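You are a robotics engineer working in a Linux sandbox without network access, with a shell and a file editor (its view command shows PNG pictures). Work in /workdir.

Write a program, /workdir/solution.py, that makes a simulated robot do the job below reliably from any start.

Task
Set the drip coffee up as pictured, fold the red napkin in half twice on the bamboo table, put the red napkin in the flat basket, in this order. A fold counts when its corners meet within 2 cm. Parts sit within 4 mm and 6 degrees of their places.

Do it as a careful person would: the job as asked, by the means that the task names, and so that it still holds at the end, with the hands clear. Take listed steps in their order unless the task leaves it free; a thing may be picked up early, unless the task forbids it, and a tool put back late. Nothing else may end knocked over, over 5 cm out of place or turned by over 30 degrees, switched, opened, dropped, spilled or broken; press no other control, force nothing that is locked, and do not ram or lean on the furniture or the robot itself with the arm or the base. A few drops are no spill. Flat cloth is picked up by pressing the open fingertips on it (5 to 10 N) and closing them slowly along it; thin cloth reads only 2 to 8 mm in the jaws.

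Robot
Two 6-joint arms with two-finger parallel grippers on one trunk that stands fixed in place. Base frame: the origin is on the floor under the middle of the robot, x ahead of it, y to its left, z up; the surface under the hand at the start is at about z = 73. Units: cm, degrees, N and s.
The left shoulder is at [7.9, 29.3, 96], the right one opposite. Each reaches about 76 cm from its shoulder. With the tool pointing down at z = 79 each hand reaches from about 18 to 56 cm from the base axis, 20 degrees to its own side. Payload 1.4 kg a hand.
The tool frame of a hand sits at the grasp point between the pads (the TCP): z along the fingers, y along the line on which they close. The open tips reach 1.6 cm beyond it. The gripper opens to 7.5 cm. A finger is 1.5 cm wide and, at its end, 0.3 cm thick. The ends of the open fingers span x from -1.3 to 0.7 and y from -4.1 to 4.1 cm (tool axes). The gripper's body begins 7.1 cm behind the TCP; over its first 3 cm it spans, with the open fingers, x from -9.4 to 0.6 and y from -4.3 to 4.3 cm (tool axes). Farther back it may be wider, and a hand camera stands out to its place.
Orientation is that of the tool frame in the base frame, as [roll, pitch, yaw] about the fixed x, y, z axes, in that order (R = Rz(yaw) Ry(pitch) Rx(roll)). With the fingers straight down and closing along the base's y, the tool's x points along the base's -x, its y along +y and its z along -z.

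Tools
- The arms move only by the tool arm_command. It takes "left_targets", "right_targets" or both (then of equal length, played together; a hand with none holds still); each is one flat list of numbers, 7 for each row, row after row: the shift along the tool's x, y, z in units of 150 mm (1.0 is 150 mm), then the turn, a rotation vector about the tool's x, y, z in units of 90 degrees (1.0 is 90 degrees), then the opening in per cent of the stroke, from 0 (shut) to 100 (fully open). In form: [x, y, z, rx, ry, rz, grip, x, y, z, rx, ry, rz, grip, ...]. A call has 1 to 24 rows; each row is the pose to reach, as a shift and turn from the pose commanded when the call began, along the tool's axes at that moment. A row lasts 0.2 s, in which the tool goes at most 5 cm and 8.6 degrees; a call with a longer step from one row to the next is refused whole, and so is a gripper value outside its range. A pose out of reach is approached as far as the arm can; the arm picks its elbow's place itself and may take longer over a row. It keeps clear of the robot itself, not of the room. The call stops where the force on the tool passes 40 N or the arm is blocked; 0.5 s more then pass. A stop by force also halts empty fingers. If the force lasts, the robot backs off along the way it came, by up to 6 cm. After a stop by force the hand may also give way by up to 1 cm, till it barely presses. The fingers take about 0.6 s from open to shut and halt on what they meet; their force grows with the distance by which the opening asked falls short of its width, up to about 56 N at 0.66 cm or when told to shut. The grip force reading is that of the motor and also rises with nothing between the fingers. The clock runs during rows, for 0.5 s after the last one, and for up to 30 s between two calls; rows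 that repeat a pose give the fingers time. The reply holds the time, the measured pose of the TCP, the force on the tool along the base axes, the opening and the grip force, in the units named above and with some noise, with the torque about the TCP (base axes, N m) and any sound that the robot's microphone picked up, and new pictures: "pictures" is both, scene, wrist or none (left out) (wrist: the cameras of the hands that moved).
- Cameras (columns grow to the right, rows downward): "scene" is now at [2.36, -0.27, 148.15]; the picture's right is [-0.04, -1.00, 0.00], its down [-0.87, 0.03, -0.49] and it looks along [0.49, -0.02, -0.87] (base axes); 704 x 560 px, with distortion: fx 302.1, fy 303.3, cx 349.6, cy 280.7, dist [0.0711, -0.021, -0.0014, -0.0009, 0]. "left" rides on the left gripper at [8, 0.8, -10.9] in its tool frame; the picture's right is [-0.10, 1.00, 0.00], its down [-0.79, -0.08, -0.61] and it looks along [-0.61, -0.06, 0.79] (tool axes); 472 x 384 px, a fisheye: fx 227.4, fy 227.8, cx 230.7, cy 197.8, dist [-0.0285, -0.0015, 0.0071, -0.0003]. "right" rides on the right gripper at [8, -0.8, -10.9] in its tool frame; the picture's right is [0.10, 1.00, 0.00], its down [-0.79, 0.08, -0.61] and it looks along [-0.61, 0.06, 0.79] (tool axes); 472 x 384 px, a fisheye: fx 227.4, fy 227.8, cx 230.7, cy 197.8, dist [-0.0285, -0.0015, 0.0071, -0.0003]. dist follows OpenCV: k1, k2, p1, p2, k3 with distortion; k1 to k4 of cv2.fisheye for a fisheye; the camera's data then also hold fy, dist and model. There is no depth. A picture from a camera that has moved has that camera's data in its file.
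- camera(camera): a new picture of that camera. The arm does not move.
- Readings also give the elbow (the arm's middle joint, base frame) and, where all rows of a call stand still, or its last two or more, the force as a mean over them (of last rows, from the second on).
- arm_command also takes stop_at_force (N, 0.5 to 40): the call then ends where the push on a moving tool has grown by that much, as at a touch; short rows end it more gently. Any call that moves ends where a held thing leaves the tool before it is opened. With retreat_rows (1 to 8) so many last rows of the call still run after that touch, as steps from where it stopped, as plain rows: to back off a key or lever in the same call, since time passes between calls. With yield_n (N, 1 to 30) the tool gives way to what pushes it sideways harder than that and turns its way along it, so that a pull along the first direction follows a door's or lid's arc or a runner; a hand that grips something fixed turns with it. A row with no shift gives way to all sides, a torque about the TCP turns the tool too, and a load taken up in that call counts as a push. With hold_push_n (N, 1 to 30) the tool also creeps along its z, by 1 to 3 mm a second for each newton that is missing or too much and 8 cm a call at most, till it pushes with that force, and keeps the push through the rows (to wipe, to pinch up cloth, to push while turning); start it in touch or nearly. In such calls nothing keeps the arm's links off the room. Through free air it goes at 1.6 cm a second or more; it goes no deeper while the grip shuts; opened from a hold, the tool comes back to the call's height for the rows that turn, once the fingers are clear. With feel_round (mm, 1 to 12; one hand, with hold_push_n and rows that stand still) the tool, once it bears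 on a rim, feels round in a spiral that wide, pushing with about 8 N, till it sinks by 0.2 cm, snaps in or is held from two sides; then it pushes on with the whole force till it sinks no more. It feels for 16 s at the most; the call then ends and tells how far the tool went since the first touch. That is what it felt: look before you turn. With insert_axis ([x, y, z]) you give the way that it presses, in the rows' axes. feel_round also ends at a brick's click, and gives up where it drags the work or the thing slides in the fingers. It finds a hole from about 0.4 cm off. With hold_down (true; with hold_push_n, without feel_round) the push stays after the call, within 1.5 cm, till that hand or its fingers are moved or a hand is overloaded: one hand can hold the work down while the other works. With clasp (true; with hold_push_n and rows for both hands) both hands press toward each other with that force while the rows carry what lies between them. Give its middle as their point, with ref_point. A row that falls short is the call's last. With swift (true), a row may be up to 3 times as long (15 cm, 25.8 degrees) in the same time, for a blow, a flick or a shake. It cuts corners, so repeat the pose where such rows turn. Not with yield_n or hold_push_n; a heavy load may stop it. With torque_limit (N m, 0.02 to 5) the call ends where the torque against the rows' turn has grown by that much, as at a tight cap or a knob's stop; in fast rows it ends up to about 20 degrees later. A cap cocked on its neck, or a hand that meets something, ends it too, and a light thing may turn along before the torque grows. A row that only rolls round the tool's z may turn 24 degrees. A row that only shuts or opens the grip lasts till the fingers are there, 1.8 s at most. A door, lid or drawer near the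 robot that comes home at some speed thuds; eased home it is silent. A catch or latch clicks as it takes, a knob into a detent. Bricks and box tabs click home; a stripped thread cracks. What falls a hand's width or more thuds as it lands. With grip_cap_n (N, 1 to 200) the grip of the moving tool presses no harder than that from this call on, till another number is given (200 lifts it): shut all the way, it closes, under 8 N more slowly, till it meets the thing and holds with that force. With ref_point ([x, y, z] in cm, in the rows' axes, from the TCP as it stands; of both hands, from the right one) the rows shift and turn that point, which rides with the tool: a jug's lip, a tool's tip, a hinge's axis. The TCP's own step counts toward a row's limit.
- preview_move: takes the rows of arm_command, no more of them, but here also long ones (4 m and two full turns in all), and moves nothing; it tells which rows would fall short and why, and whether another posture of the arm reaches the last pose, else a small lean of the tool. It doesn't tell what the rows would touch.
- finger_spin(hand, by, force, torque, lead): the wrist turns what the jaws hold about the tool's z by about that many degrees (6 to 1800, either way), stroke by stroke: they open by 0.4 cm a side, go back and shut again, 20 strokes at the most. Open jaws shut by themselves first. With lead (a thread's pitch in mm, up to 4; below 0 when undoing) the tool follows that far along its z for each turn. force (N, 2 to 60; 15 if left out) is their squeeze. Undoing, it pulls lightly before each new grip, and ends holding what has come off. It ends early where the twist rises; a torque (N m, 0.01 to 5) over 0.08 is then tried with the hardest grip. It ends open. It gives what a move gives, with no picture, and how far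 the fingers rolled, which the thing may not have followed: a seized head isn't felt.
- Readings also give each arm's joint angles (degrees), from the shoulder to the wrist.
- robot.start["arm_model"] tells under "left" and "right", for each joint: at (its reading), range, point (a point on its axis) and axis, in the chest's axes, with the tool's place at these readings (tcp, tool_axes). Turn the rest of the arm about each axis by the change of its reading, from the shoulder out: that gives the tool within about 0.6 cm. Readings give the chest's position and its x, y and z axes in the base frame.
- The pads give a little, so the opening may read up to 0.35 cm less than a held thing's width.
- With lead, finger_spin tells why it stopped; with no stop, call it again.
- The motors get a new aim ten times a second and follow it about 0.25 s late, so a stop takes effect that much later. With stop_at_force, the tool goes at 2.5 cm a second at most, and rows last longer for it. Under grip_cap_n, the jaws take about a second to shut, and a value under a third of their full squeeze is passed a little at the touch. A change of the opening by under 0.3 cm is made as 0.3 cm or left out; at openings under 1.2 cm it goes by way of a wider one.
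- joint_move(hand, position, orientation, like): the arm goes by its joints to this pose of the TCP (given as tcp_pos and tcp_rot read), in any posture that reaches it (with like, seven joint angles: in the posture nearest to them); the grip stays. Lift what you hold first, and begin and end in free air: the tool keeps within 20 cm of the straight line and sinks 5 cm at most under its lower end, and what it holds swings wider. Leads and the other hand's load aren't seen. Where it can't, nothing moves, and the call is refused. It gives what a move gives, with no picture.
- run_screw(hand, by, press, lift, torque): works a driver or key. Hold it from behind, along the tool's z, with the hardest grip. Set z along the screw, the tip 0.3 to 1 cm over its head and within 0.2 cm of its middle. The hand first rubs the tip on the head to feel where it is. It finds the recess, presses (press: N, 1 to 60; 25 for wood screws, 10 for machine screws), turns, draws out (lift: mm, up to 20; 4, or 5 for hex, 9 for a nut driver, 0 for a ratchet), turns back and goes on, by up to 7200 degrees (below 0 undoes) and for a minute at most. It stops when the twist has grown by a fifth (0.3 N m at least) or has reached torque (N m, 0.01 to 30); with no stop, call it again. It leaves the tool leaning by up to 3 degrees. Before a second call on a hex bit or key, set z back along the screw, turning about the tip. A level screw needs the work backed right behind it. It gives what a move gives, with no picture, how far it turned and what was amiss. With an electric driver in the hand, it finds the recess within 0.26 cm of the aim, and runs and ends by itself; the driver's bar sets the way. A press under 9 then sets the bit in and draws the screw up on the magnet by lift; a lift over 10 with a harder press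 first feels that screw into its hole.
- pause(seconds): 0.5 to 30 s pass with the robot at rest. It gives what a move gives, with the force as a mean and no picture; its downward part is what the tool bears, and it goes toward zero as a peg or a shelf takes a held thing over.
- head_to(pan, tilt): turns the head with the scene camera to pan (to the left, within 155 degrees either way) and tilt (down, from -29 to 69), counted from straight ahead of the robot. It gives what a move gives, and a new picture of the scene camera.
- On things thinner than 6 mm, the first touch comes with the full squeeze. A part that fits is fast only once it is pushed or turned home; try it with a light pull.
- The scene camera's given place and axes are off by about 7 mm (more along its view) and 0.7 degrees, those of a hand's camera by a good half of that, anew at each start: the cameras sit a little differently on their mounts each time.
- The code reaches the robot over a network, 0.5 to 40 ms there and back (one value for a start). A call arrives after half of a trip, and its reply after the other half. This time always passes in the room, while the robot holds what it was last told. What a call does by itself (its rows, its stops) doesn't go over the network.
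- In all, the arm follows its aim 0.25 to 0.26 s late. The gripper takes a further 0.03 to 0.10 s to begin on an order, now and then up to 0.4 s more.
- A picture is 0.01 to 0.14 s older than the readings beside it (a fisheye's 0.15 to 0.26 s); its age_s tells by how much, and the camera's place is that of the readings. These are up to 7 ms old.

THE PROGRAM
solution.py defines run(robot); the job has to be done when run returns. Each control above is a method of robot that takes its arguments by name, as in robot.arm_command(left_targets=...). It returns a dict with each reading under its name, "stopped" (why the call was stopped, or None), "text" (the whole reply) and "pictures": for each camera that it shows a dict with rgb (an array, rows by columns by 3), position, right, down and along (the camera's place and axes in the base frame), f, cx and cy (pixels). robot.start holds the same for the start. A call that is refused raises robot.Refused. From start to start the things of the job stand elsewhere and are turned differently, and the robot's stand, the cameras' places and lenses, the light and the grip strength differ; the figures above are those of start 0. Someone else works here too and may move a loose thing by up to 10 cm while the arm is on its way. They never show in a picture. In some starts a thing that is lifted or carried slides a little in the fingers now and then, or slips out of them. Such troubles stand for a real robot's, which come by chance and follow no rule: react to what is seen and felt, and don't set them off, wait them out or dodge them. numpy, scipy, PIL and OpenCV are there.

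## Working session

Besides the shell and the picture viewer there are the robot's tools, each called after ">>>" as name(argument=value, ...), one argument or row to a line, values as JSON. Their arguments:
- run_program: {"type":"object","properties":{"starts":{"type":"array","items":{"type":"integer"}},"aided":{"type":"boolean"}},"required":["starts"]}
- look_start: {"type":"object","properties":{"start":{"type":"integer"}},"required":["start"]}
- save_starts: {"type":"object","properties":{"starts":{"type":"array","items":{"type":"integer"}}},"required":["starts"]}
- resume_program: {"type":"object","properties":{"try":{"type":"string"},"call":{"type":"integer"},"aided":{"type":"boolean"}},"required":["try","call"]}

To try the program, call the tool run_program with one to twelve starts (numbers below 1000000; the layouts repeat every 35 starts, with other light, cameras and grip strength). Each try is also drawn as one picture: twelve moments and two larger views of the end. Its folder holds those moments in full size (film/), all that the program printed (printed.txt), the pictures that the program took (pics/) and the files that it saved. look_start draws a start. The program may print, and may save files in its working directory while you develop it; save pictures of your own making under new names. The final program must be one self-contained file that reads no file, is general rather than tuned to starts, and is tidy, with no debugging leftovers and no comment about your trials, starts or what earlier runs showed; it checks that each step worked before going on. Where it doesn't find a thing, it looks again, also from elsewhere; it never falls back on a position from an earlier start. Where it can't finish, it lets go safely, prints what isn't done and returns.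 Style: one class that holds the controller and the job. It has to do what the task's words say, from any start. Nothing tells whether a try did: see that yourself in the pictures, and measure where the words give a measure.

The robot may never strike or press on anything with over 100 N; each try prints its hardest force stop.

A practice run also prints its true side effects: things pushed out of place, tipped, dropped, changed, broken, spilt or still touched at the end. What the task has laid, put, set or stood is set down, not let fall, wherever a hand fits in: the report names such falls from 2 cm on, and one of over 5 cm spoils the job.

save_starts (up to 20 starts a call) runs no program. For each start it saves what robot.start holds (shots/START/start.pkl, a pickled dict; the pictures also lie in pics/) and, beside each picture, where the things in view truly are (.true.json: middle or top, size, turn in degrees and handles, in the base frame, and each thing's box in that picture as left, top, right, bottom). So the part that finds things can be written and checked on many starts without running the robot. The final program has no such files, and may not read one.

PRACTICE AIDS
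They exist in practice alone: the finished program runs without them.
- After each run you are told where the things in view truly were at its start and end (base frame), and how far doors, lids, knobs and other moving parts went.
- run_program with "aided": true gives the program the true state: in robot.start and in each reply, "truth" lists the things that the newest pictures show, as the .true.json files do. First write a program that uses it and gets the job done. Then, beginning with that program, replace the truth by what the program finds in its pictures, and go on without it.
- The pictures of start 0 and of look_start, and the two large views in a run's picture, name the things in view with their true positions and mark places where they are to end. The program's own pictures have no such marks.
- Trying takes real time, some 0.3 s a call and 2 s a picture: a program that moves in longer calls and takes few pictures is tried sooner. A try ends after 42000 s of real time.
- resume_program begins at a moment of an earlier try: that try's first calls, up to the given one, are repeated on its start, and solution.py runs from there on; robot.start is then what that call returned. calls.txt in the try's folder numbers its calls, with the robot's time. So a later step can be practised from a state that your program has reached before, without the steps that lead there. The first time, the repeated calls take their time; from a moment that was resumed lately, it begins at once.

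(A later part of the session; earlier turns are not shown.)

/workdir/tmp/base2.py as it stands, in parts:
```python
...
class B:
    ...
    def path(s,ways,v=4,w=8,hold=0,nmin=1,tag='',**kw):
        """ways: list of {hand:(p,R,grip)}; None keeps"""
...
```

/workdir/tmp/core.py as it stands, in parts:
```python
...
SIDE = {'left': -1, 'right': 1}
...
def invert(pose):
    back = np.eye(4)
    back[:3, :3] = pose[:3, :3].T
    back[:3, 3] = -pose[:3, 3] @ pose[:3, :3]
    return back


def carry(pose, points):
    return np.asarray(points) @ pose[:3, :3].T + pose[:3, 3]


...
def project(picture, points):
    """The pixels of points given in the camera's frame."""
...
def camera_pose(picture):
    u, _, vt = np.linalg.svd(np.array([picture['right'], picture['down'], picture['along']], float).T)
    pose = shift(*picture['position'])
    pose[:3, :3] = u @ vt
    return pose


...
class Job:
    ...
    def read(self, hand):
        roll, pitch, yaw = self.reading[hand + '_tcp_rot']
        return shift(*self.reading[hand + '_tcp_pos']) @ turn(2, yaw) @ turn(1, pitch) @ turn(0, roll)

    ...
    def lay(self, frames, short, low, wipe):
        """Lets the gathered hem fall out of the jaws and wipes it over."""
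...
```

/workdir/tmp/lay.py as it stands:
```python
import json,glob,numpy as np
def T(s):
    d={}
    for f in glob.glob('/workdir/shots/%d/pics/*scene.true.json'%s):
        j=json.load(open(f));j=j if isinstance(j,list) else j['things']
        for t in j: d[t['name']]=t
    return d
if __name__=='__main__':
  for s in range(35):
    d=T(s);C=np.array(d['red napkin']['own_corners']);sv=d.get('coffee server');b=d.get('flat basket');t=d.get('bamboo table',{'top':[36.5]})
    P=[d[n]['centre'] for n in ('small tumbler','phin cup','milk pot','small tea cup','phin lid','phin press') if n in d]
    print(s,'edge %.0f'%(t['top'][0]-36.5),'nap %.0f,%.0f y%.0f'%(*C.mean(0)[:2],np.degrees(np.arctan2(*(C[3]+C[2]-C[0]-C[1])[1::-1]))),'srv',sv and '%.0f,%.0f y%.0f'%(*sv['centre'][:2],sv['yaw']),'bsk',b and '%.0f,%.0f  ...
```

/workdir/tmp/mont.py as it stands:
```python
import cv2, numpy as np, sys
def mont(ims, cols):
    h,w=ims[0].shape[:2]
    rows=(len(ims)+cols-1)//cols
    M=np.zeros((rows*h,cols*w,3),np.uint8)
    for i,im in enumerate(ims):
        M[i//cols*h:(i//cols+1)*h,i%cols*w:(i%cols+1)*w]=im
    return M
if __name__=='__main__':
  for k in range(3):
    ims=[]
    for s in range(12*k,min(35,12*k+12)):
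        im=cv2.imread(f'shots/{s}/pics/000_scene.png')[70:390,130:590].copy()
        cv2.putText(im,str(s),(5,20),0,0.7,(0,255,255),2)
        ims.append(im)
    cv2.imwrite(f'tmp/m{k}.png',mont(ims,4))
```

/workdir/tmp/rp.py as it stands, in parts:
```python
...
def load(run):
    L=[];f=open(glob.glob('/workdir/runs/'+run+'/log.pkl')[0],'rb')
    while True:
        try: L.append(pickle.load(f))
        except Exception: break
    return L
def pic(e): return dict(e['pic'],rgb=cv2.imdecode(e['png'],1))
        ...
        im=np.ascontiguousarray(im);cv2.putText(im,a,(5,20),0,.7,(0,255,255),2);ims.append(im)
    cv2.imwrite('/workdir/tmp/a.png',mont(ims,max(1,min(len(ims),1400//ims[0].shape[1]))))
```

>>> run_program(
  starts=[111,128,131,126,117,138],
  aided=true,
)

```text
start 111: the program ran to its end; ended at 171 s after 77 calls; force stops 0; side effects: none; picture: runs/019_start111/film.png
truly, at the start (base frame, cm): coffee server middle [56.1, -22.8, 73.9], turned -94.0 degrees; small tumbler middle [38.5, -13.8, 76.9], turned -152.0 degrees; phin cup middle [31.0, -23.6, 76.0], turned -172.0 degrees; phin press middle [29.7, -13.2, 75.0], turned -174.0 degrees; phin lid middle [42.5, -23.4, 74.5], turned -86.0 degrees; milk pot middle [33.9, -31.6, 75.3], turned -95.0 degrees; small tea cup middle [42.5, -32.3, 75.1], turned -91.0 degrees; red napkin middle [45.2, 7.6, 73.0], its own corners [[29.3, 23.1, 73.1], [29.8, -7.2, 73.1], [60.2, -7.2, 73.1], [59.6, 23.0, 73.1]], 100% lying open; bamboo table top [60.0, 21.5, 73.0], turned -90.0 degrees; guest basket top [42.6, -47.3, 73.4], turned -85.0 degrees; flat basket middle [42.6, -47.3, 74.2], turned -85.0 degrees
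truly, at the end (base frame, cm): coffee server middle [56.1, -22.8, 73.9], turned -94.0 degrees; small tumbler middle [38.5, -13.8, 76.9], turned -152.0 degrees; phin cup middle [31.0, -23.6, 76.1], turned -172.0 degrees; phin press middle [29.7, -13.2, 75.0], turned -174.0 degrees; phin lid middle [42.5, -23.4, 74.5], turned -86.0 degrees; milk pot middle [33.9, -31.6, 75.3], turned -95.0 degrees; small tea cup middle [42.5, -32.3, 75.1], turned -91.0 degrees; red napkin middle [39.8, -42.5, 74.8], its own corners [[37.0, -28.5, 73.2], [37.9, -33.1, 73.1], [39.6, -40.1, 76.5], [36.7, -37.3, 76.3]], 24% lying open; bamboo table top [60.0, 21.5, 73.0], turned -90.0 degrees; guest basket top [42.6, -47.3, 73.4], turned -85.0 degrees; flat basket middle [42.6, -47.3, 74.2], turned -85.0 degrees; teal t-shirt middle [51.6, 50.6, 73.2], its own corners (two of the hem, then the upper outer ends) [[29.7, 32.3, 73.2], [27.3, 65.5, 73.2], [61.3, 76.6, 73.3], [64.8, 26.2, 73.3]], the middle of its top edge [71.8, 52.0, 73.2], 100% lying open

start 128: the program ran to its end; ended at 101 s after 42 calls; force stops 0; side effects: none; picture: runs/019_start128/film.png
truly, at the start (base frame, cm): coffee server middle [64.5, -23.6, 73.9], turned 3.0 degrees; small tumbler middle [50.1, -15.2, 76.9], turned -70.0 degrees; phin cup middle [39.2, -22.4, 76.0], turned -93.0 degrees; phin press middle [35.1, -14.2, 75.0], turned -88.0 degrees; phin lid middle [50.3, -24.1, 74.5], turned -83.0 degrees; milk pot middle [34.9, -33.9, 75.3], turned 174.0 degrees; small tea cup middle [44.4, -31.7, 75.1], turned -102.0 degrees; red napkin middle [48.0, 6.5, 73.0], its own corners [[32.0, 21.8, 73.1], [32.7, -8.4, 73.1], [63.1, -8.2, 73.1], [62.3, 22.0, 73.1]], 100%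 lying open; bamboo table top [65.0, 21.5, 73.0], turned -90.0 degrees; guest basket top [51.0, -47.1, 73.4], turned -87.0 degrees; flat basket middle [51.0, -47.1, 74.2], turned -87.0 degrees
truly, at the end (base frame, cm): coffee server middle [64.5, -23.6, 73.9], turned 3.0 degrees; small tumbler middle [50.1, -15.2, 76.9], turned -70.0 degrees; phin cup middle [39.2, -22.4, 76.0], turned -93.0 degrees; phin press middle [35.1, -14.2, 75.0], turned -88.0 degrees; phin lid middle [50.3, -24.1, 74.5], turned -83.0 degrees; milk pot middle [34.9, -33.9, 75.3], turned 174.0 degrees; small tea cup middle [44.4, -31.7, 75.1], turned -102.0 degrees; red napkin middle [49.6, 7.1, 73.2], its own corners [[55.2, 22.2, 74.5], [56.2, -6.8, 74.6], [57.9, -7.1, 73.1], [55.6, 22.7, 73.1]], 53% lying open; bamboo table top [65.0, 21.5, 73.0], turned -90.0 degrees; guest basket top [51.0, -47.1, 73.4], turned -87.0 degrees; flat basket middle [51.0, -47.1, 74.2], turned -87.0 degrees; coffee leaflet middle [86.3, -26.3, 86.3], turned -89.0 degrees

start 131: the program ran to its end; ended at 170 s after 75 calls; force stops 0; side effects: none; picture: runs/019_start131/film.png
truly, at the start (base frame, cm): coffee server middle [55.0, -18.4, 73.9], turned -89.0 degrees; small tumbler middle [39.3, -9.7, 76.9], turned -95.0 degrees; phin cup middle [33.0, -18.7, 76.0], turned -90.0 degrees; phin press middle [30.8, -8.3, 75.0], turned -68.0 degrees; phin lid middle [42.7, -18.6, 74.5], turned -80.0 degrees; milk pot middle [28.8, -34.7, 75.3], turned 38.0 degrees; small tea cup middle [34.2, -26.8, 75.1], turned -85.0 degrees; red napkin middle [41.1, 11.3, 73.0], its own corners [[25.7, 27.3, 73.1], [25.2, -2.9, 73.1], [55.5, -4.1, 73.1], [56.1, 26.2, 73.1]], 100%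 lying open; bamboo table top [60.0, 26.5, 73.0], turned -90.0 degrees; guest basket top [44.1, -43.2, 73.4], turned -88.0 degrees; flat basket middle [44.1, -43.2, 74.2], turned -88.0 degrees
truly, at the end (base frame, cm): coffee server middle [55.0, -18.4, 73.9], turned -89.0 degrees; small tumbler middle [39.3, -9.7, 76.9], turned -95.0 degrees; phin cup middle [33.0, -18.7, 76.1], turned -90.0 degrees; phin press middle [30.8, -8.3, 75.0], turned -68.0 degrees; phin lid middle [42.7, -18.6, 74.5], turned -80.0 degrees; milk pot middle [28.8, -34.7, 75.3], turned 38.0 degrees; small tea cup middle [34.2, -26.8, 75.1], turned -85.0 degrees; red napkin middle [40.4, -39.0, 75.7], its own corners [[38.3, -26.9, 73.9], [37.5, -28.8, 75.5], [49.3, -45.1, 73.5], [46.9, -34.6, 73.6]], 25% lying open; bamboo table top [60.0, 26.5, 73.0], turned -90.0 degrees; flat basket middle [44.1, -43.2, 74.2], turned -88.0 degrees; teal t-shirt middle [51.6, 55.5, 73.2], its own corners (two of the hem, then the upper outer ends) [[29.7, 37.3, 73.2], [27.3, 70.5, 73.2], [61.3, 81.5, 73.3], [64.8, 31.2, 73.3]], the middle of its top edge [71.8, 57.0, 73.2], 100% lying open

start 126: the program ran to its end; ended at 182 s after 73 calls; force stops 0; side effects: none; picture: runs/019_start126/film.png
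truly, at the start (base frame, cm): coffee server middle [59.7, -15.0, 73.9], turned -89.0 degrees; small tumbler middle [47.1, -10.2, 76.9], turned -113.0 degrees; phin cup middle [37.8, -18.5, 76.0], turned -93.0 degrees; phin press middle [36.2, -9.0, 75.0], turned 55.0 degrees; phin lid middle [47.8, -19.0, 74.5], turned -90.0 degrees; milk pot middle [37.2, -26.2, 75.3], turned -87.0 degrees; small tea cup middle [44.1, -26.6, 75.1], turned 98.0 degrees; red napkin middle [47.5, 12.2, 73.0], its own corners [[31.3, 27.3, 73.1], [32.4, -2.9, 73.1], [62.8, -2.3, 73.1], [61.6, 27.9, 73.1]], 100% lying open; bamboo table top [65.0, 26.5, 73.0], turned -90.0 degrees; guest basket top [47.9, -42.0, 73.4], turned -85.0 degrees; flat basket middle [47.9, -42.0, 74.2], turned -85.0 degrees
truly, at the end (base frame, cm): coffee server middle [59.7, -15.0, 73.9], turned -89.0 degrees; small tumbler middle [47.1, -10.2, 76.9], turned -113.0 degrees; phin cup middle [37.8, -18.5, 76.0], turned -93.0 degrees; phin press middle [36.2, -9.0, 75.0], turned 55.0 degrees; phin lid middle [47.8, -19.0, 74.5], turned -90.0 degrees; milk pot middle [37.2, -26.2, 75.3], turned -87.0 degrees; small tea cup middle [44.1, -26.6, 75.1], turned 98.0 degrees; red napkin middle [45.1, -41.6, 75.2], its own corners [[51.9, -35.6, 74.0], [47.3, -36.6, 73.5], [53.3, -40.7, 73.7], [48.3, -33.7, 73.6]], 21% lying open; bamboo table top [65.0, 26.5, 73.0], turned -90.0 degrees; guest basket top [47.9, -42.0, 73.4], turned -85.0 degrees; flat basket middle [47.9, -42.0, 74.2], turned -85.0 degrees; teal t-shirt middle [56.6, 55.5, 73.2], its own corners (two of the hem, then the upper outer ends) [[34.7, 37.3, 73.2], [32.3, 70.5, 73.2], [66.3, 81.5, 73.3], [69.8, 31.2, 73.3]], the middle of its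 top edge [76.8, 57.0, 73.2], 100% lying open

start 117: the program ran to its end; ended at 172 s after 74 calls; force stops 0; side effects: none; picture: runs/019_start117/film.png
truly, at the start (base frame, cm): coffee server middle [61.4, -17.6, 73.9], turned -85.0 degrees; small tumbler middle [43.5, -9.9, 76.9], turned 165.0 degrees; phin cup middle [38.9, -18.8, 76.0], turned 0.0 degrees; phin press middle [32.5, -11.2, 75.0], turned -7.0 degrees; phin lid middle [47.8, -19.0, 74.5], turned -90.0 degrees; milk pot middle [34.2, -27.9, 75.3], turned 20.0 degrees; small tea cup middle [43.3, -27.2, 75.1], turned -78.0 degrees; red napkin middle [48.7, 11.4, 73.0], its own corners [[33.3, 27.4, 73.1], [32.8, -2.9, 73.1], [63.2, -3.9, 73.1], [63.6, 26.3, 73.1]], 100% lying open; bamboo table top [65.0, 26.5, 73.0], turned -90.0 degrees; guest basket top [46.0, -42.3, 73.4], turned -90.0 degrees; flat basket middle [46.0, -42.3, 74.2], turned -90.0 degrees
truly, at the end (base frame, cm): coffee server middle [61.4, -17.6, 73.9], turned -85.0 degrees; small tumbler middle [43.5, -9.9, 76.9], turned 165.0 degrees; phin cup middle [38.9, -18.8, 76.1], turned 0.0 degrees; phin press middle [32.5, -11.2, 75.0], turned -7.0 degrees; phin lid middle [47.8, -19.0, 74.5], turned -90.0 degrees; milk pot middle [34.2, -27.9, 75.3], turned 20.0 degrees; small tea cup middle [43.3, -27.2, 75.1], turned -78.0 degrees; red napkin middle [43.1, -40.5, 75.4], its own corners [[48.9, -32.8, 74.5], [45.8, -34.7, 74.3], [49.1, -39.2, 73.5], [42.8, -36.2, 73.5]], 18% lying open; bamboo table top [65.0, 26.5, 73.0], turned -90.0 degrees; flat basket middle [46.0, -42.3, 74.2], turned -90.0 degrees

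start 138: the program ran to its end; ended at 181 s after 73 calls; force stops 0; side effects: none; picture: runs/019_start138/film.png
truly, at the start (base frame, cm): coffee server middle [60.7, -21.8, 73.9], turned -89.0 degrees; small tumbler middle [39.8, -8.9, 76.9], turned -177.0 degrees; phin cup middle [33.0, -22.6, 76.0], turned -89.0 degrees; phin press middle [30.8, -9.4, 75.0], turned -63.0 degrees; phin lid middle [47.6, -17.5, 74.5], turned -94.0 degrees; milk pot middle [26.6, -32.8, 75.3], turned 9.0 degrees; small tea cup middle [42.1, -28.4, 75.1], turned -89.0 degrees; red napkin middle [48.6, 12.1, 73.0], its own corners [[33.4, 28.2, 73.1], [32.6, -2.0, 73.1], [62.9, -3.4, 73.1], [63.7, 26.8, 73.1]], 100% lying open; bamboo table top [60.0, 26.5, 73.0], turned -90.0 degrees; guest basket top [41.3, -43.1, 73.4], turned -85.0 degrees; flat basket middle [41.3, -43.1, 74.2], turned -85.0 degrees
truly, at the end (base frame, cm): coffee server middle [60.7, -21.8, 73.9], turned -89.0 degrees; small tumbler middle [39.8, -8.9, 76.9], turned -177.0 degrees; phin cup middle [33.0, -22.6, 76.1], turned -89.0 degrees; phin press middle [30.8, -9.4, 75.0], turned -63.0 degrees; phin lid middle [47.6, -17.5, 74.5], turned -94.0 degrees; milk pot middle [26.6, -32.8, 75.3], turned 9.0 degrees; small tea cup middle [42.1, -28.4, 75.1], turned -89.0 degrees; red napkin middle [37.5, -36.8, 75.5], its own corners [[35.5, -23.1, 73.1], [40.9, -36.9, 73.5], [41.5, -46.9, 73.5], [36.4, -35.5, 73.5]], 26% lying open; bamboo table top [60.0, 26.5, 73.0], turned -90.0 degrees; guest basket top [41.3, -43.1, 73.4], turned -85.0 degrees; flat basket middle [41.3, -43.1, 74.2], turned -85.0 degrees; teal t-shirt middle [51.6, 55.5, 73.2], its own corners (two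 of the hem, then the upper outer ends) [[29.7, 37.3, 73.2], [27.3, 70.5, 73.2], [61.3, 81.5, 73.3], [64.8, 31.2, 73.3]], the middle of its top edge [71.8, 57.0, 73.2], 100% lying open
```

```bash
cd /workdir/tmp; cat > st.py <<'E'
# st.py RUN : per start, the napkin's corner errors at each picture from the lay on (compact)
from rp import *
import re
for d in sorted(glob.glob('/workdir/runs/'+sys.argv[1]+'*')):
    L=load(d.split('/')[-1]);print(d.split('start')[-1],open(d+'/out.txt').read().count('Traceback') and open(d+'/out.txt').read().split('\n')[-4][:100] or '')
    last=None;line=''
    for e in L:
        t=e['state']['truth'].get('red napkin');w=e['where']
        if not t or e['n']==last or not re.search(sys.argv[2] if len(sys.argv)>2 else 'lay|survey|pinch$',w) or t['lies_open']==1: continue
        last=e['n'];C=np.array(t['own_corners'])
        f=lambda v:'%.1f,%.1f'%(v[0],v[1])+(',z%.1f'%v[2] if abs(v[2])>.7 else '')
        g=[e['state']['reading'][h+'_finger_gap'] for h in SIDE]
        s='  %d%s %s: %s | %s'%(e['i'],e['cam'][0],w.split('>')[-1][:5],f(C[0]-C[3]),f(C[1]-C[2]))
        if norm(C[0]-C[1])<29 and t['lies_open']<.48: s+=' || %s | %s'%(f(C[1]-C[0]),f(C[2]-C[3]))
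        if 'pinch' in w: s+=' g%.2f,%.2f'%tuple(g)
        print(s)
E
python3 st.py 019 'lay|survey' | awk '{printf "%s%s", ($0 ~ /^  /?";":"\n"), $0}' | sed 's/  */ /g'; tail -5 ../runs/019_start128/out.txt | cut -c1-200
```

```text
111 ; 20l nudge: -4.7,-0.7 | -5.1,0.1,z1.1; 21r nudge: -4.7,-0.7 | -5.2,0.0; 22s surve: -1.1,-0.7,z1.2 | -2.6,-0.1,z1.5; 31l nudge: -0.1,-0.8 | -0.5,2.4,z2.6 || -2.1,-6.2,z2.6 | -1.7,-9.4; 32l lay: 0.0,-0.9 | -1.5,2.5,z1.4 || -2.4,-5.2,z3.7 | -0.9,-8.6,z2.4; 33l lay: 0.0,-0.8 | -2.3,-0.2,z1.3 || -1.7,-2.1,z3.2 | 0.6,-2.7,z2.0; 34l lay: -0.1,-0.8 | -2.6,0.9,z2.1 || -1.9,-0.5,z3.1 | 0.6,-2.2,z1.1; 35l lay: -0.1,-0.8 | -2.3,2.4 || -1.5,1.0,z1.0 | 0.7,-2.2,z1.1; 36s surve: -0.1,-0.8 | -2.3,2.4 || -1.5,1.0,z1.0 | 0.7,-2.2,z1.1; 44r lay: 0.3,8.8,z-3.1 | -1.7,7.0,z-3.4 || 0.9,-4.6 | 2.9,-2.8; 45r lay: 0.3,8.8,z-3.1 | -1.7,7.0,z-3.4 || 0.9,-4.6 | 2.9,-2.8; 46s surve: 0.3,8.8,z-3.1 | -1.7,7.0,z-3.4 || 0.9,-4.6 | 2.9,-2.8
117 ; 20l nudge: -4.4,-0.8 | -4.1,0.4,z0.9; 21r nudge: -4.4,-0.8 | -4.1,0.3; 22r nudge: -4.4,-0.8 | -4.0,0.3,z1.0; 23s surve: -3.1,-0.5 | -1.5,0.3,z1.5; 32l lay: -0.7,-0.4 | -0.5,4.5 || -2.9,-2.3,z2.6 | -3.1,-7.2,z3.2; 33l lay: -0.7,-0.4 | -0.7,3.4,z-2.0 || -2.4,-1.5,z2.0 | -2.4,-5.3,z4.3; 34l lay: -0.7,-0.4 | -1.1,2.2,z-2.3 || -2.1,-1.1,z1.6 | -1.7,-3.7,z4.2; 35l lay: -0.7,-0.4 | -1.1,1.9,z-2.3 || -2.0,-1.1,z1.4 | -1.6,-3.4,z4.1; 36s surve: -0.7,-0.4 | -1.1,1.9,z-2.3 || -2.0,-1.1,z1.4 | -1.6,-3.4,z4.1; 45r lay: 6.1,3.4,z1.0 | -3.3,4.5,z0.8 || -3.1,-1.9 | 6.3,-3.0; 46r lay: 6.1,3.4,z1.0 | -3.3,4.5,z0.8 || -3.1,-1.9 | 6.3,-3.0; 47s surve: 6.1,3.4,z1.0 | -3.3,4.5,z0.8 || -3.1,-1.9 | 6.3,-3.0
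126 ; 20r nudge: -6.1,-1.0,z0.9 | -5.7,0.8,z2.2; 21r nudge: -6.1,-1.1,z0.9 | -5.8,0.7,z1.8; 22l lay: -5.8,-1.6 | -2.0,0.3,z1.5; 24s surve: -4.4,-1.2 | -2.0,0.3,z1.5; 33l nudge: -2.6,-1.3,z1.3 | 0.7,1.3,z2.1 || 2.9,-5.6,z1.9 | -0.4,-8.2,z1.1; 34l lay: -2.6,-1.3,z0.9 | 0.7,2.0,z-2.0 || 3.3,-0.2 | 0.0,-3.5,z2.6; 35l lay: -2.6,-1.1,z0.7 | 0.5,1.0,z-1.2 || 3.7,-0.3 | 0.6,-2.4,z1.4; 36l lay: -2.6,-1.2,z0.7 | 0.5,1.0,z-1.2 || 3.7,-0.3 | 0.6,-2.5,z1.4; 37l lay: -2.6,-1.2,z0.7 | 0.5,1.0,z-1.2 || 3.7,-0.3 | 0.6,-2.5,z1.4; 38s surve: -2.6,-1.2,z0.7 | 0.5,1.0,z-1.2 || 3.7,-0.3 | 0.6,-2.5,z1.4; 46r lay: 3.6,-1.9 | -5.9,4.2 || -4.6,-1.0,z-0.7 | 4.9,-7.1; 47r lay: 3.6,-1.9 | -6.0,4.1 || -4.6,-1.0 | 5.0,-7.0; 48s surve: 3.6,-1.9 | -6.0,4.1 || -4.6,-1.0 | 5.0,-7.0
128 RuntimeError: the fingers did not catch the napkin; 20r nudge: -4.6,-0.4,z2.0 | -4.1,0.4; 21s surve: -0.5,-0.5,z1.4 | -1.6,0.4,z1.5
131 ; 20l nudge: -3.9,-0.9,z2.3 | -6.7,0.2,z0.8; 21r nudge: -3.9,-0.9,z2.3 | -6.6,0.3; 22r nudge: -3.8,-1.0,z2.3 | -7.1,0.0; 23l lay: -4.4,-1.4 | -9.2,-0.3; 25s surve: -3.9,-1.3 | -11.5,0.2,z0.7 || -3.4,-28.5 | 4.2,-30.0; 34l lay: -3.6,-1.2 | -17.4,14.0,z1.2 || -7.4,-3.5,z0.8 | 6.4,-18.7; 35l lay: -3.6,-1.2 | -17.7,13.7,z1.2 || -7.6,-3.7,z0.7 | 6.5,-18.6; 36l lay: -3.6,-1.2 | -17.7,13.7,z1.2 || -7.6,-3.7,z0.7 | 6.5,-18.6; 37l lay: -3.6,-1.2 | -17.7,13.7,z1.2 || -7.6,-3.7,z0.7 | 6.5,-18.6; 38s surve: -3.6,-1.2 | -17.7,13.7,z1.2 || -7.6,-3.7,z0.7 | 6.5,-18.6; 46r nudge: -9.1,8.2 | -10.0,15.1,z2.0 || -0.8,-1.9,z1.6 | 0.1,-8.8; 47r lay: -8.6,7.7 | -11.8,16.3,z2.0 || -0.8,-1.9,z1.6 | 2.4,-10.5; 48r lay: -8.6,7.7 | -11.8,16.3,z2.0 || -0.8,-1.9,z1.6 | 2.4,-10.5; 49s surve: -8.6,7.7 | -11.8,16.3,z2.0 || -0.8,-1.9,z1.6 | 2.4,-10.5
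138 ; 20r nudge: -5.5,-0.8,z2.5 | -3.9,1.0,z2.4; 21l lay: -6.4,-1.1,z1.1 | -3.8,-0.2,z1.3; 23s surve: -6.5,-1.0,z1.1 | -3.3,0.0,z1.4; 32l lay: -6.0,-1.3,z1.2 | -5.0,9.9,z4.4 || 2.8,-6.1,z3.2 | 1.8,-17.3; 33l lay: -5.9,-1.3,z1.2 | -5.1,13.0,z4.0 || 2.6,-3.0,z2.8 | 1.8,-17.3; 34l lay: -5.9,-1.3,z1.2 | -4.3,14.1,z3.7 || 3.4,-1.9,z2.5 | 1.8,-17.3; 35l lay: -5.9,-1.3,z1.2 | -4.3,14.1,z3.7 || 3.4,-1.9,z2.5 | 1.8,-17.3; 36s surve: -5.9,-1.3,z1.2 | -4.3,14.1,z3.7 || 3.4,-1.9,z2.5 | 1.8,-17.3; 44r lay: -0.9,12.4 | -0.4,10.4 || 5.5,-13.8 | 5.0,-11.8; 45r lay: -0.9,12.4 | -0.6,10.0 || 5.4,-13.8 | 5.1,-11.4; 46s surve: -0.9,12.4 | -0.6,10.0 || 5.4,-13.8 | 5.1,-11.4
>> imeError('the fingers did not catch the napkin')
RuntimeError: the fingers did not catch the napkin

END 42 6.71838088
```

```bash
cd /workdir; grep -A0 "lay\|nudge" runs/019_start111/out.txt | cut -c1-230 | head -14; cd tmp; cat > ov2.py <<'E'
# ov2.py cols scale run:obs,obs ... 
from rp import *
ims=[];sc=float(sys.argv[2])
for spec in sys.argv[3:]:
  run,obs=spec.split(':');L=load(run.replace('_','_start'))
  for a in obs.split(','):
    e=L[int(a)];p=pic(e);im=p['rgb'][...,::-1]
    if e['cam']=='scene':
        u=project(p,carry(invert(camera_pose(p)),e['state']['truth']['red napkin']['centre']))
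        im=cv2.resize(cv2.getRectSubPix(np.ascontiguousarray(im),(140,90),tuple(u)),(280,180),interpolation=cv2.INTER_CUBIC)
    else: im=im[50:266,68:404][::-1,::-1];im=cv2.resize(im,(280,180),interpolation=cv2.INTER_AREA) if sc<=1 else im
    im=cv2.resize(im,(int(280*sc),int(180*sc)),interpolation=cv2.INTER_CUBIC);cv2.putText(im,run[4:]+':'+a+e['cam'][0],(3,14),0,.5,(0,0,0),2);ims.append(im)
cv2.imwrite('/workdir/tmp/a.png',mont(ims,int(sys.argv[1])))
E
python3 ov2.py 5 1 019_111:20,21,22,31,32,33,34,35,36,46 019_117:23,32,33,35,36 019_126:24,33,34,37,38
```

```text
#13 t31 w110 first_fold>fold>pinch>nudge r 1 [32.22 -4.79 75.25] lag [0.03 0.05 0.13] F [0.2, 0.1, 0.0] gap 5.0 0.0 
--
#23 t58 w392 first_fold>fold>lay>nudge l 3 [53.   21.2  75.52] lag [ 0.3  -0.23  0.16] F [-1.1, -0.2, 0.5] gap 0.2 53.0 
--
#24 t59 w402 first_fold>fold>lay>nudge r 3 [54.2  -4.97 75.38] lag [0.01 0.12 0.23] F [-0.4, 0.5, -0.2] gap 0.18 52.9 
#25 t61 w415 first_fold>fold>lay l 5 [54.79 21.54 75.65] lag [0. 0. 0.] F [-0.5, -0.1, 0.2] gap 3.98 0.0 row 4 (row 4: the arm can't take that pose from this posture; short by 0.7 cm and 0.0 degr
#25 t61 w415 first_fold>fold>lay r 5 [55.89 -4.81 76.06] lag [0. 0. 0.] F [0.2, -0.7, 0.8] gap 4.01 0.2 row 4 (row 4: the arm can't take that pose from this posture; short by 0.7 cm and 0.0 degr
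#26 t62 w423 first_fold>fold>lay l 7 [55.44 21.62 75.61] lag [0. 0. 0.] F [-1.0, 0.7, -0.5] gap 3.98 0.0 row 2 (row 2: the arm can't take that pose from this posture; short by 0.7 cm and 0.0 degr
#26 t62 w423 first_fold>fold>lay r 7 [55.46 -5.02 74.97] lag [0. 0. 0.] F [1.9, 0.3, -0.2] gap 4.01 0.1 row 2 (row 2: the arm can't take that pose from this posture; short by 0.7 cm and 0.0 degr
#27 t63 w432 first_fold>fold>lay l 7 [56.19 21.61 75.59] lag [0. 0. 0.] F [-0.6, -0.4, 0.0] gap 3.98 0.0 row 2 (row 2: the arm can't take that pose from this posture; short by 0.5 cm and 0.0 degr
#27 t63 w432 first_fold>fold>lay r 7 [55.54 -5.02 75.13] lag [0. 0. 0.] F [-1.2, 0.4, -0.2] gap 4.01 0.1 row 2 (row 2: the arm can't take that pose from this posture; short by 0.5 cm and 0.0 degr
#28 t64 w438 first_fold>fold>lay l 8 [55.91 21.68 78.62] lag [0. 0. 0.] F [-0.5, 0.0, -0.5] gap 3.98 0.0 row 3 (row 3: the arm can't take that pose from this posture; short by 0.9 cm and 0.0 degr
#28 t64 w438 first_fold>fold>lay r 8 [55.96 -4.89 78.59] lag [0. 0. 0.] F [-0.6, -0.3, 1.1] gap 4.01 0.1 row 3 (row 3: the arm can't take that pose from this posture; short by 0.9 cm and 0.0 degr
== lay done {'left': array([ 1.93, -0.14,  0.21]), 'right': array([1.88, 0.11, 0.04])}
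```

View /workdir/tmp/a.png

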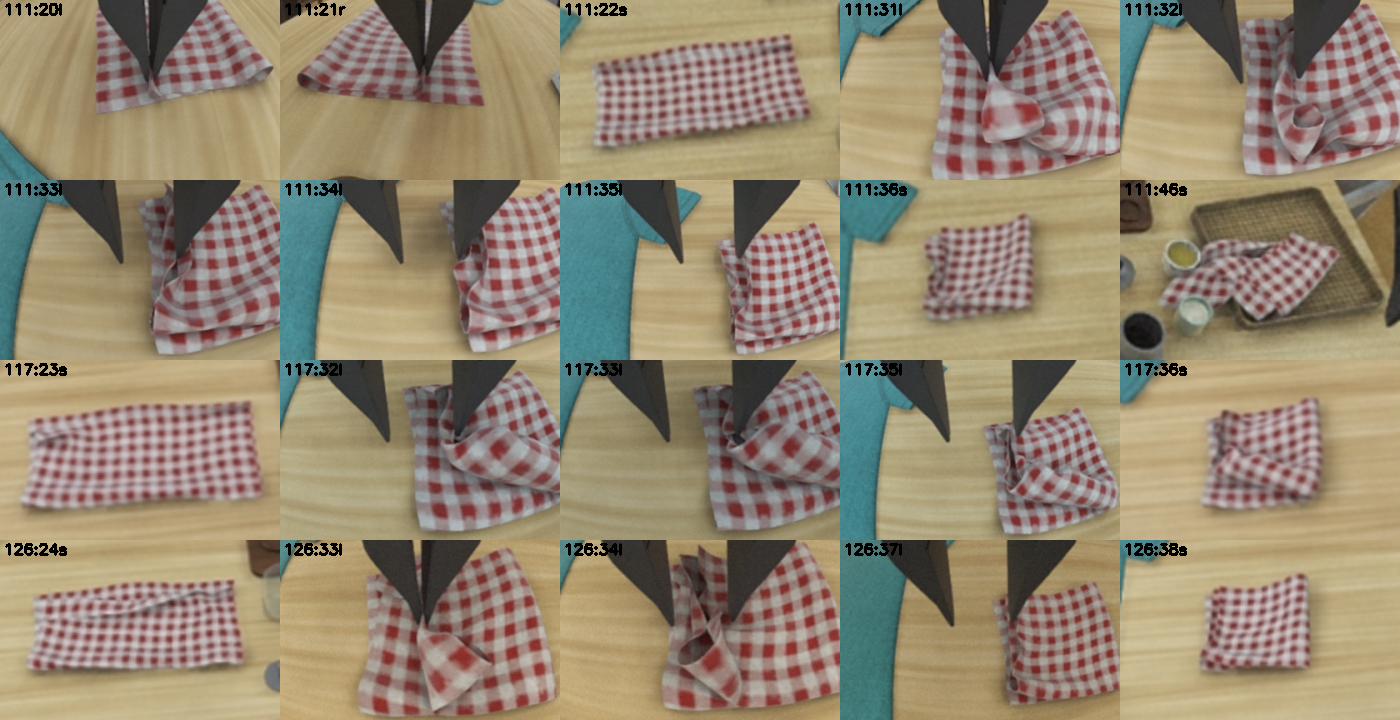

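```bash
cd /workdir/tmp; python3 ov2.py 3 1.7 019_111:23,24,25 019_128:22,23,27 019_126:25,26,41
```

```text
Traceback (most recent call last):
  File "/workdir/tmp/ov2.py", line 7, in <module>
    e=L[int(a)];p=pic(e);im=p['rgb'][...,::-1]
      ~^^^^^^^^
IndexError: list index out of range
```

View /workdir/tmp/a.png

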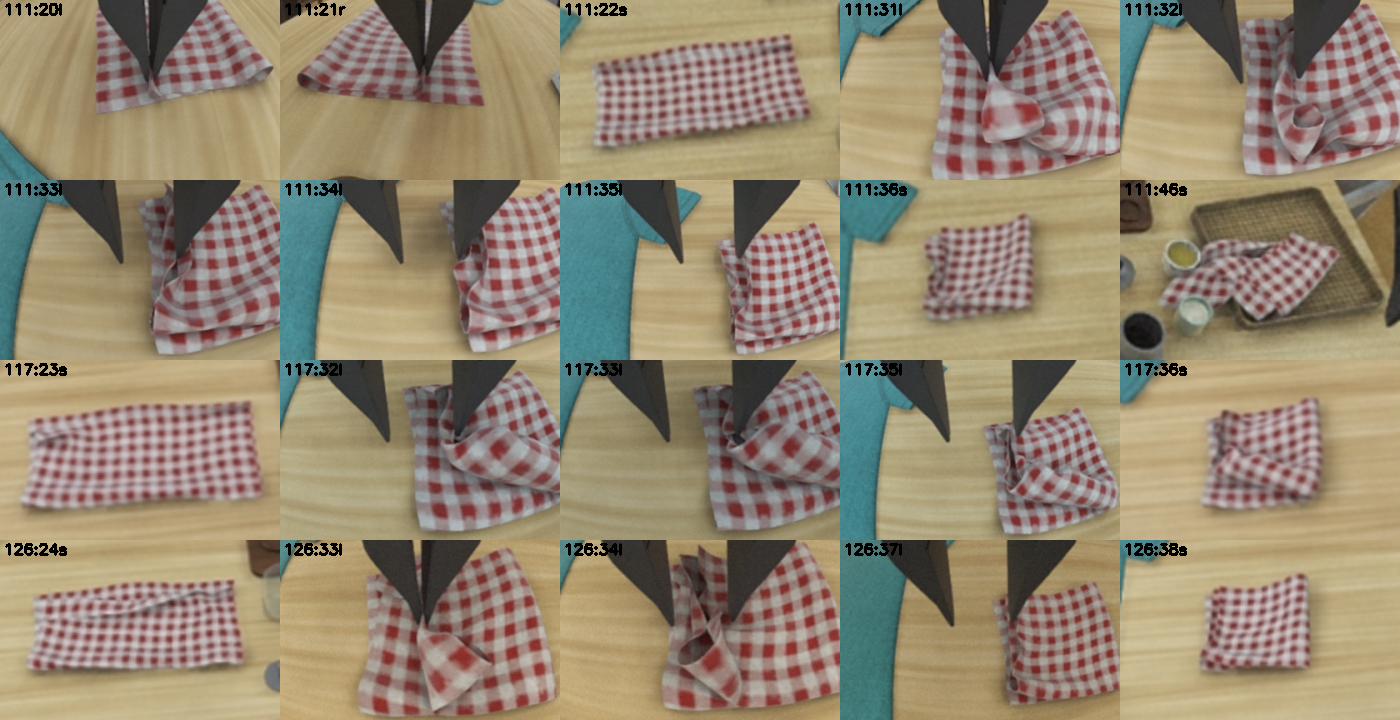

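```bash
cd /workdir/tmp; python3 ov2.py 3 1.7 019_111:23,24,25 019_128:22,23,24 019_126:25,26,41
```

```text
(no output)
```

View /workdir/tmp/a.png

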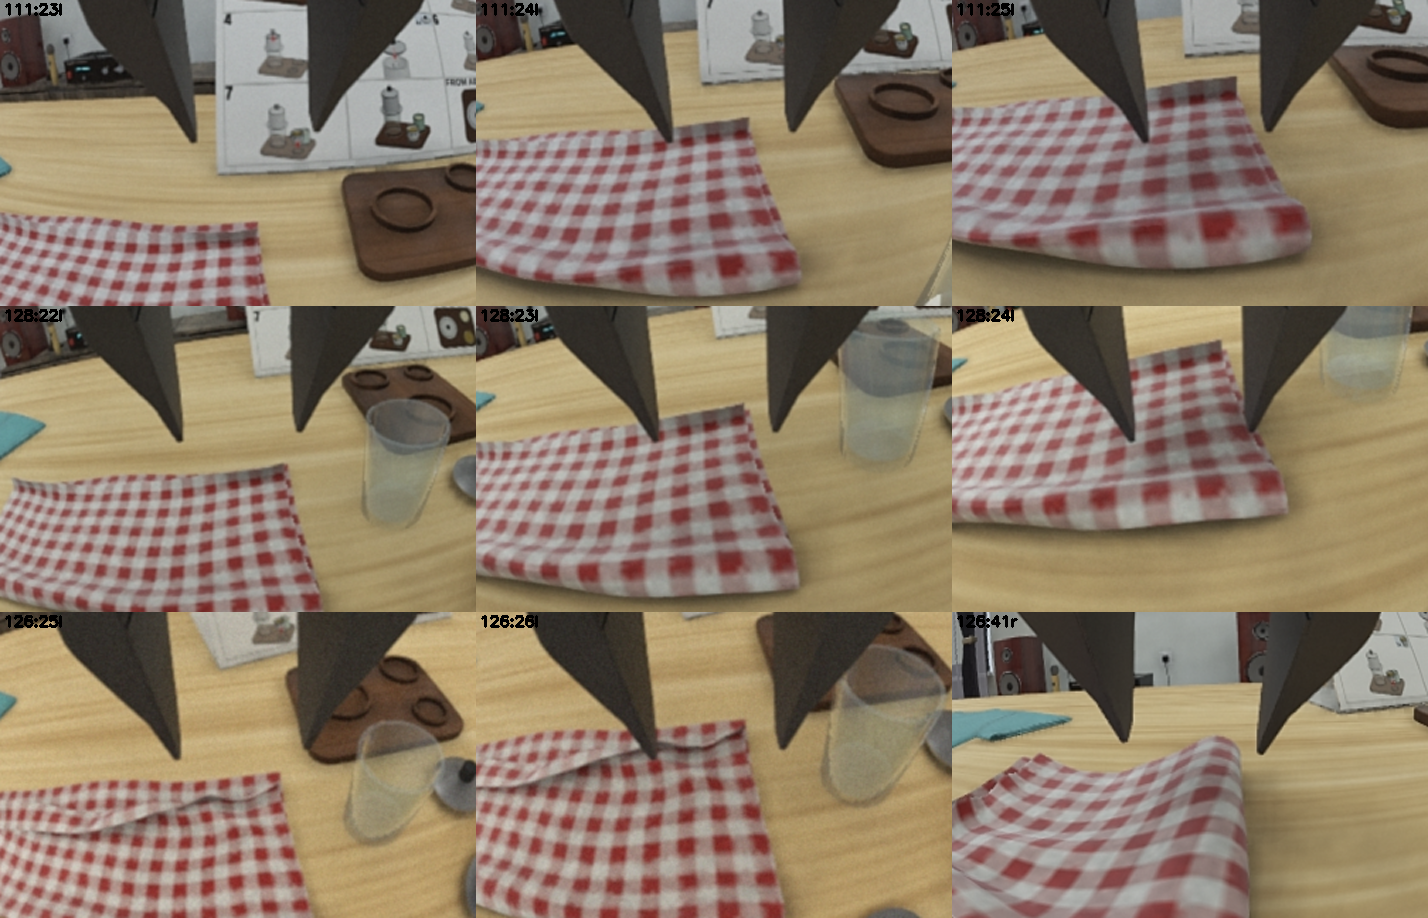

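```bash
cd /workdir
python3 - <<'E'
import sys;sys.path.insert(0,'tmp')
from ed import sub
import inspect;print(inspect.getsource(sub))
E
```

```text
def sub(f,a,b,n=1):
    f='/workdir/'+f;s=open(f).read();assert a in s,(f,a);assert n==0 or s.count(a)==n,(f,a,s.count(a));open(f,'w').write(s.replace(a,b))
```

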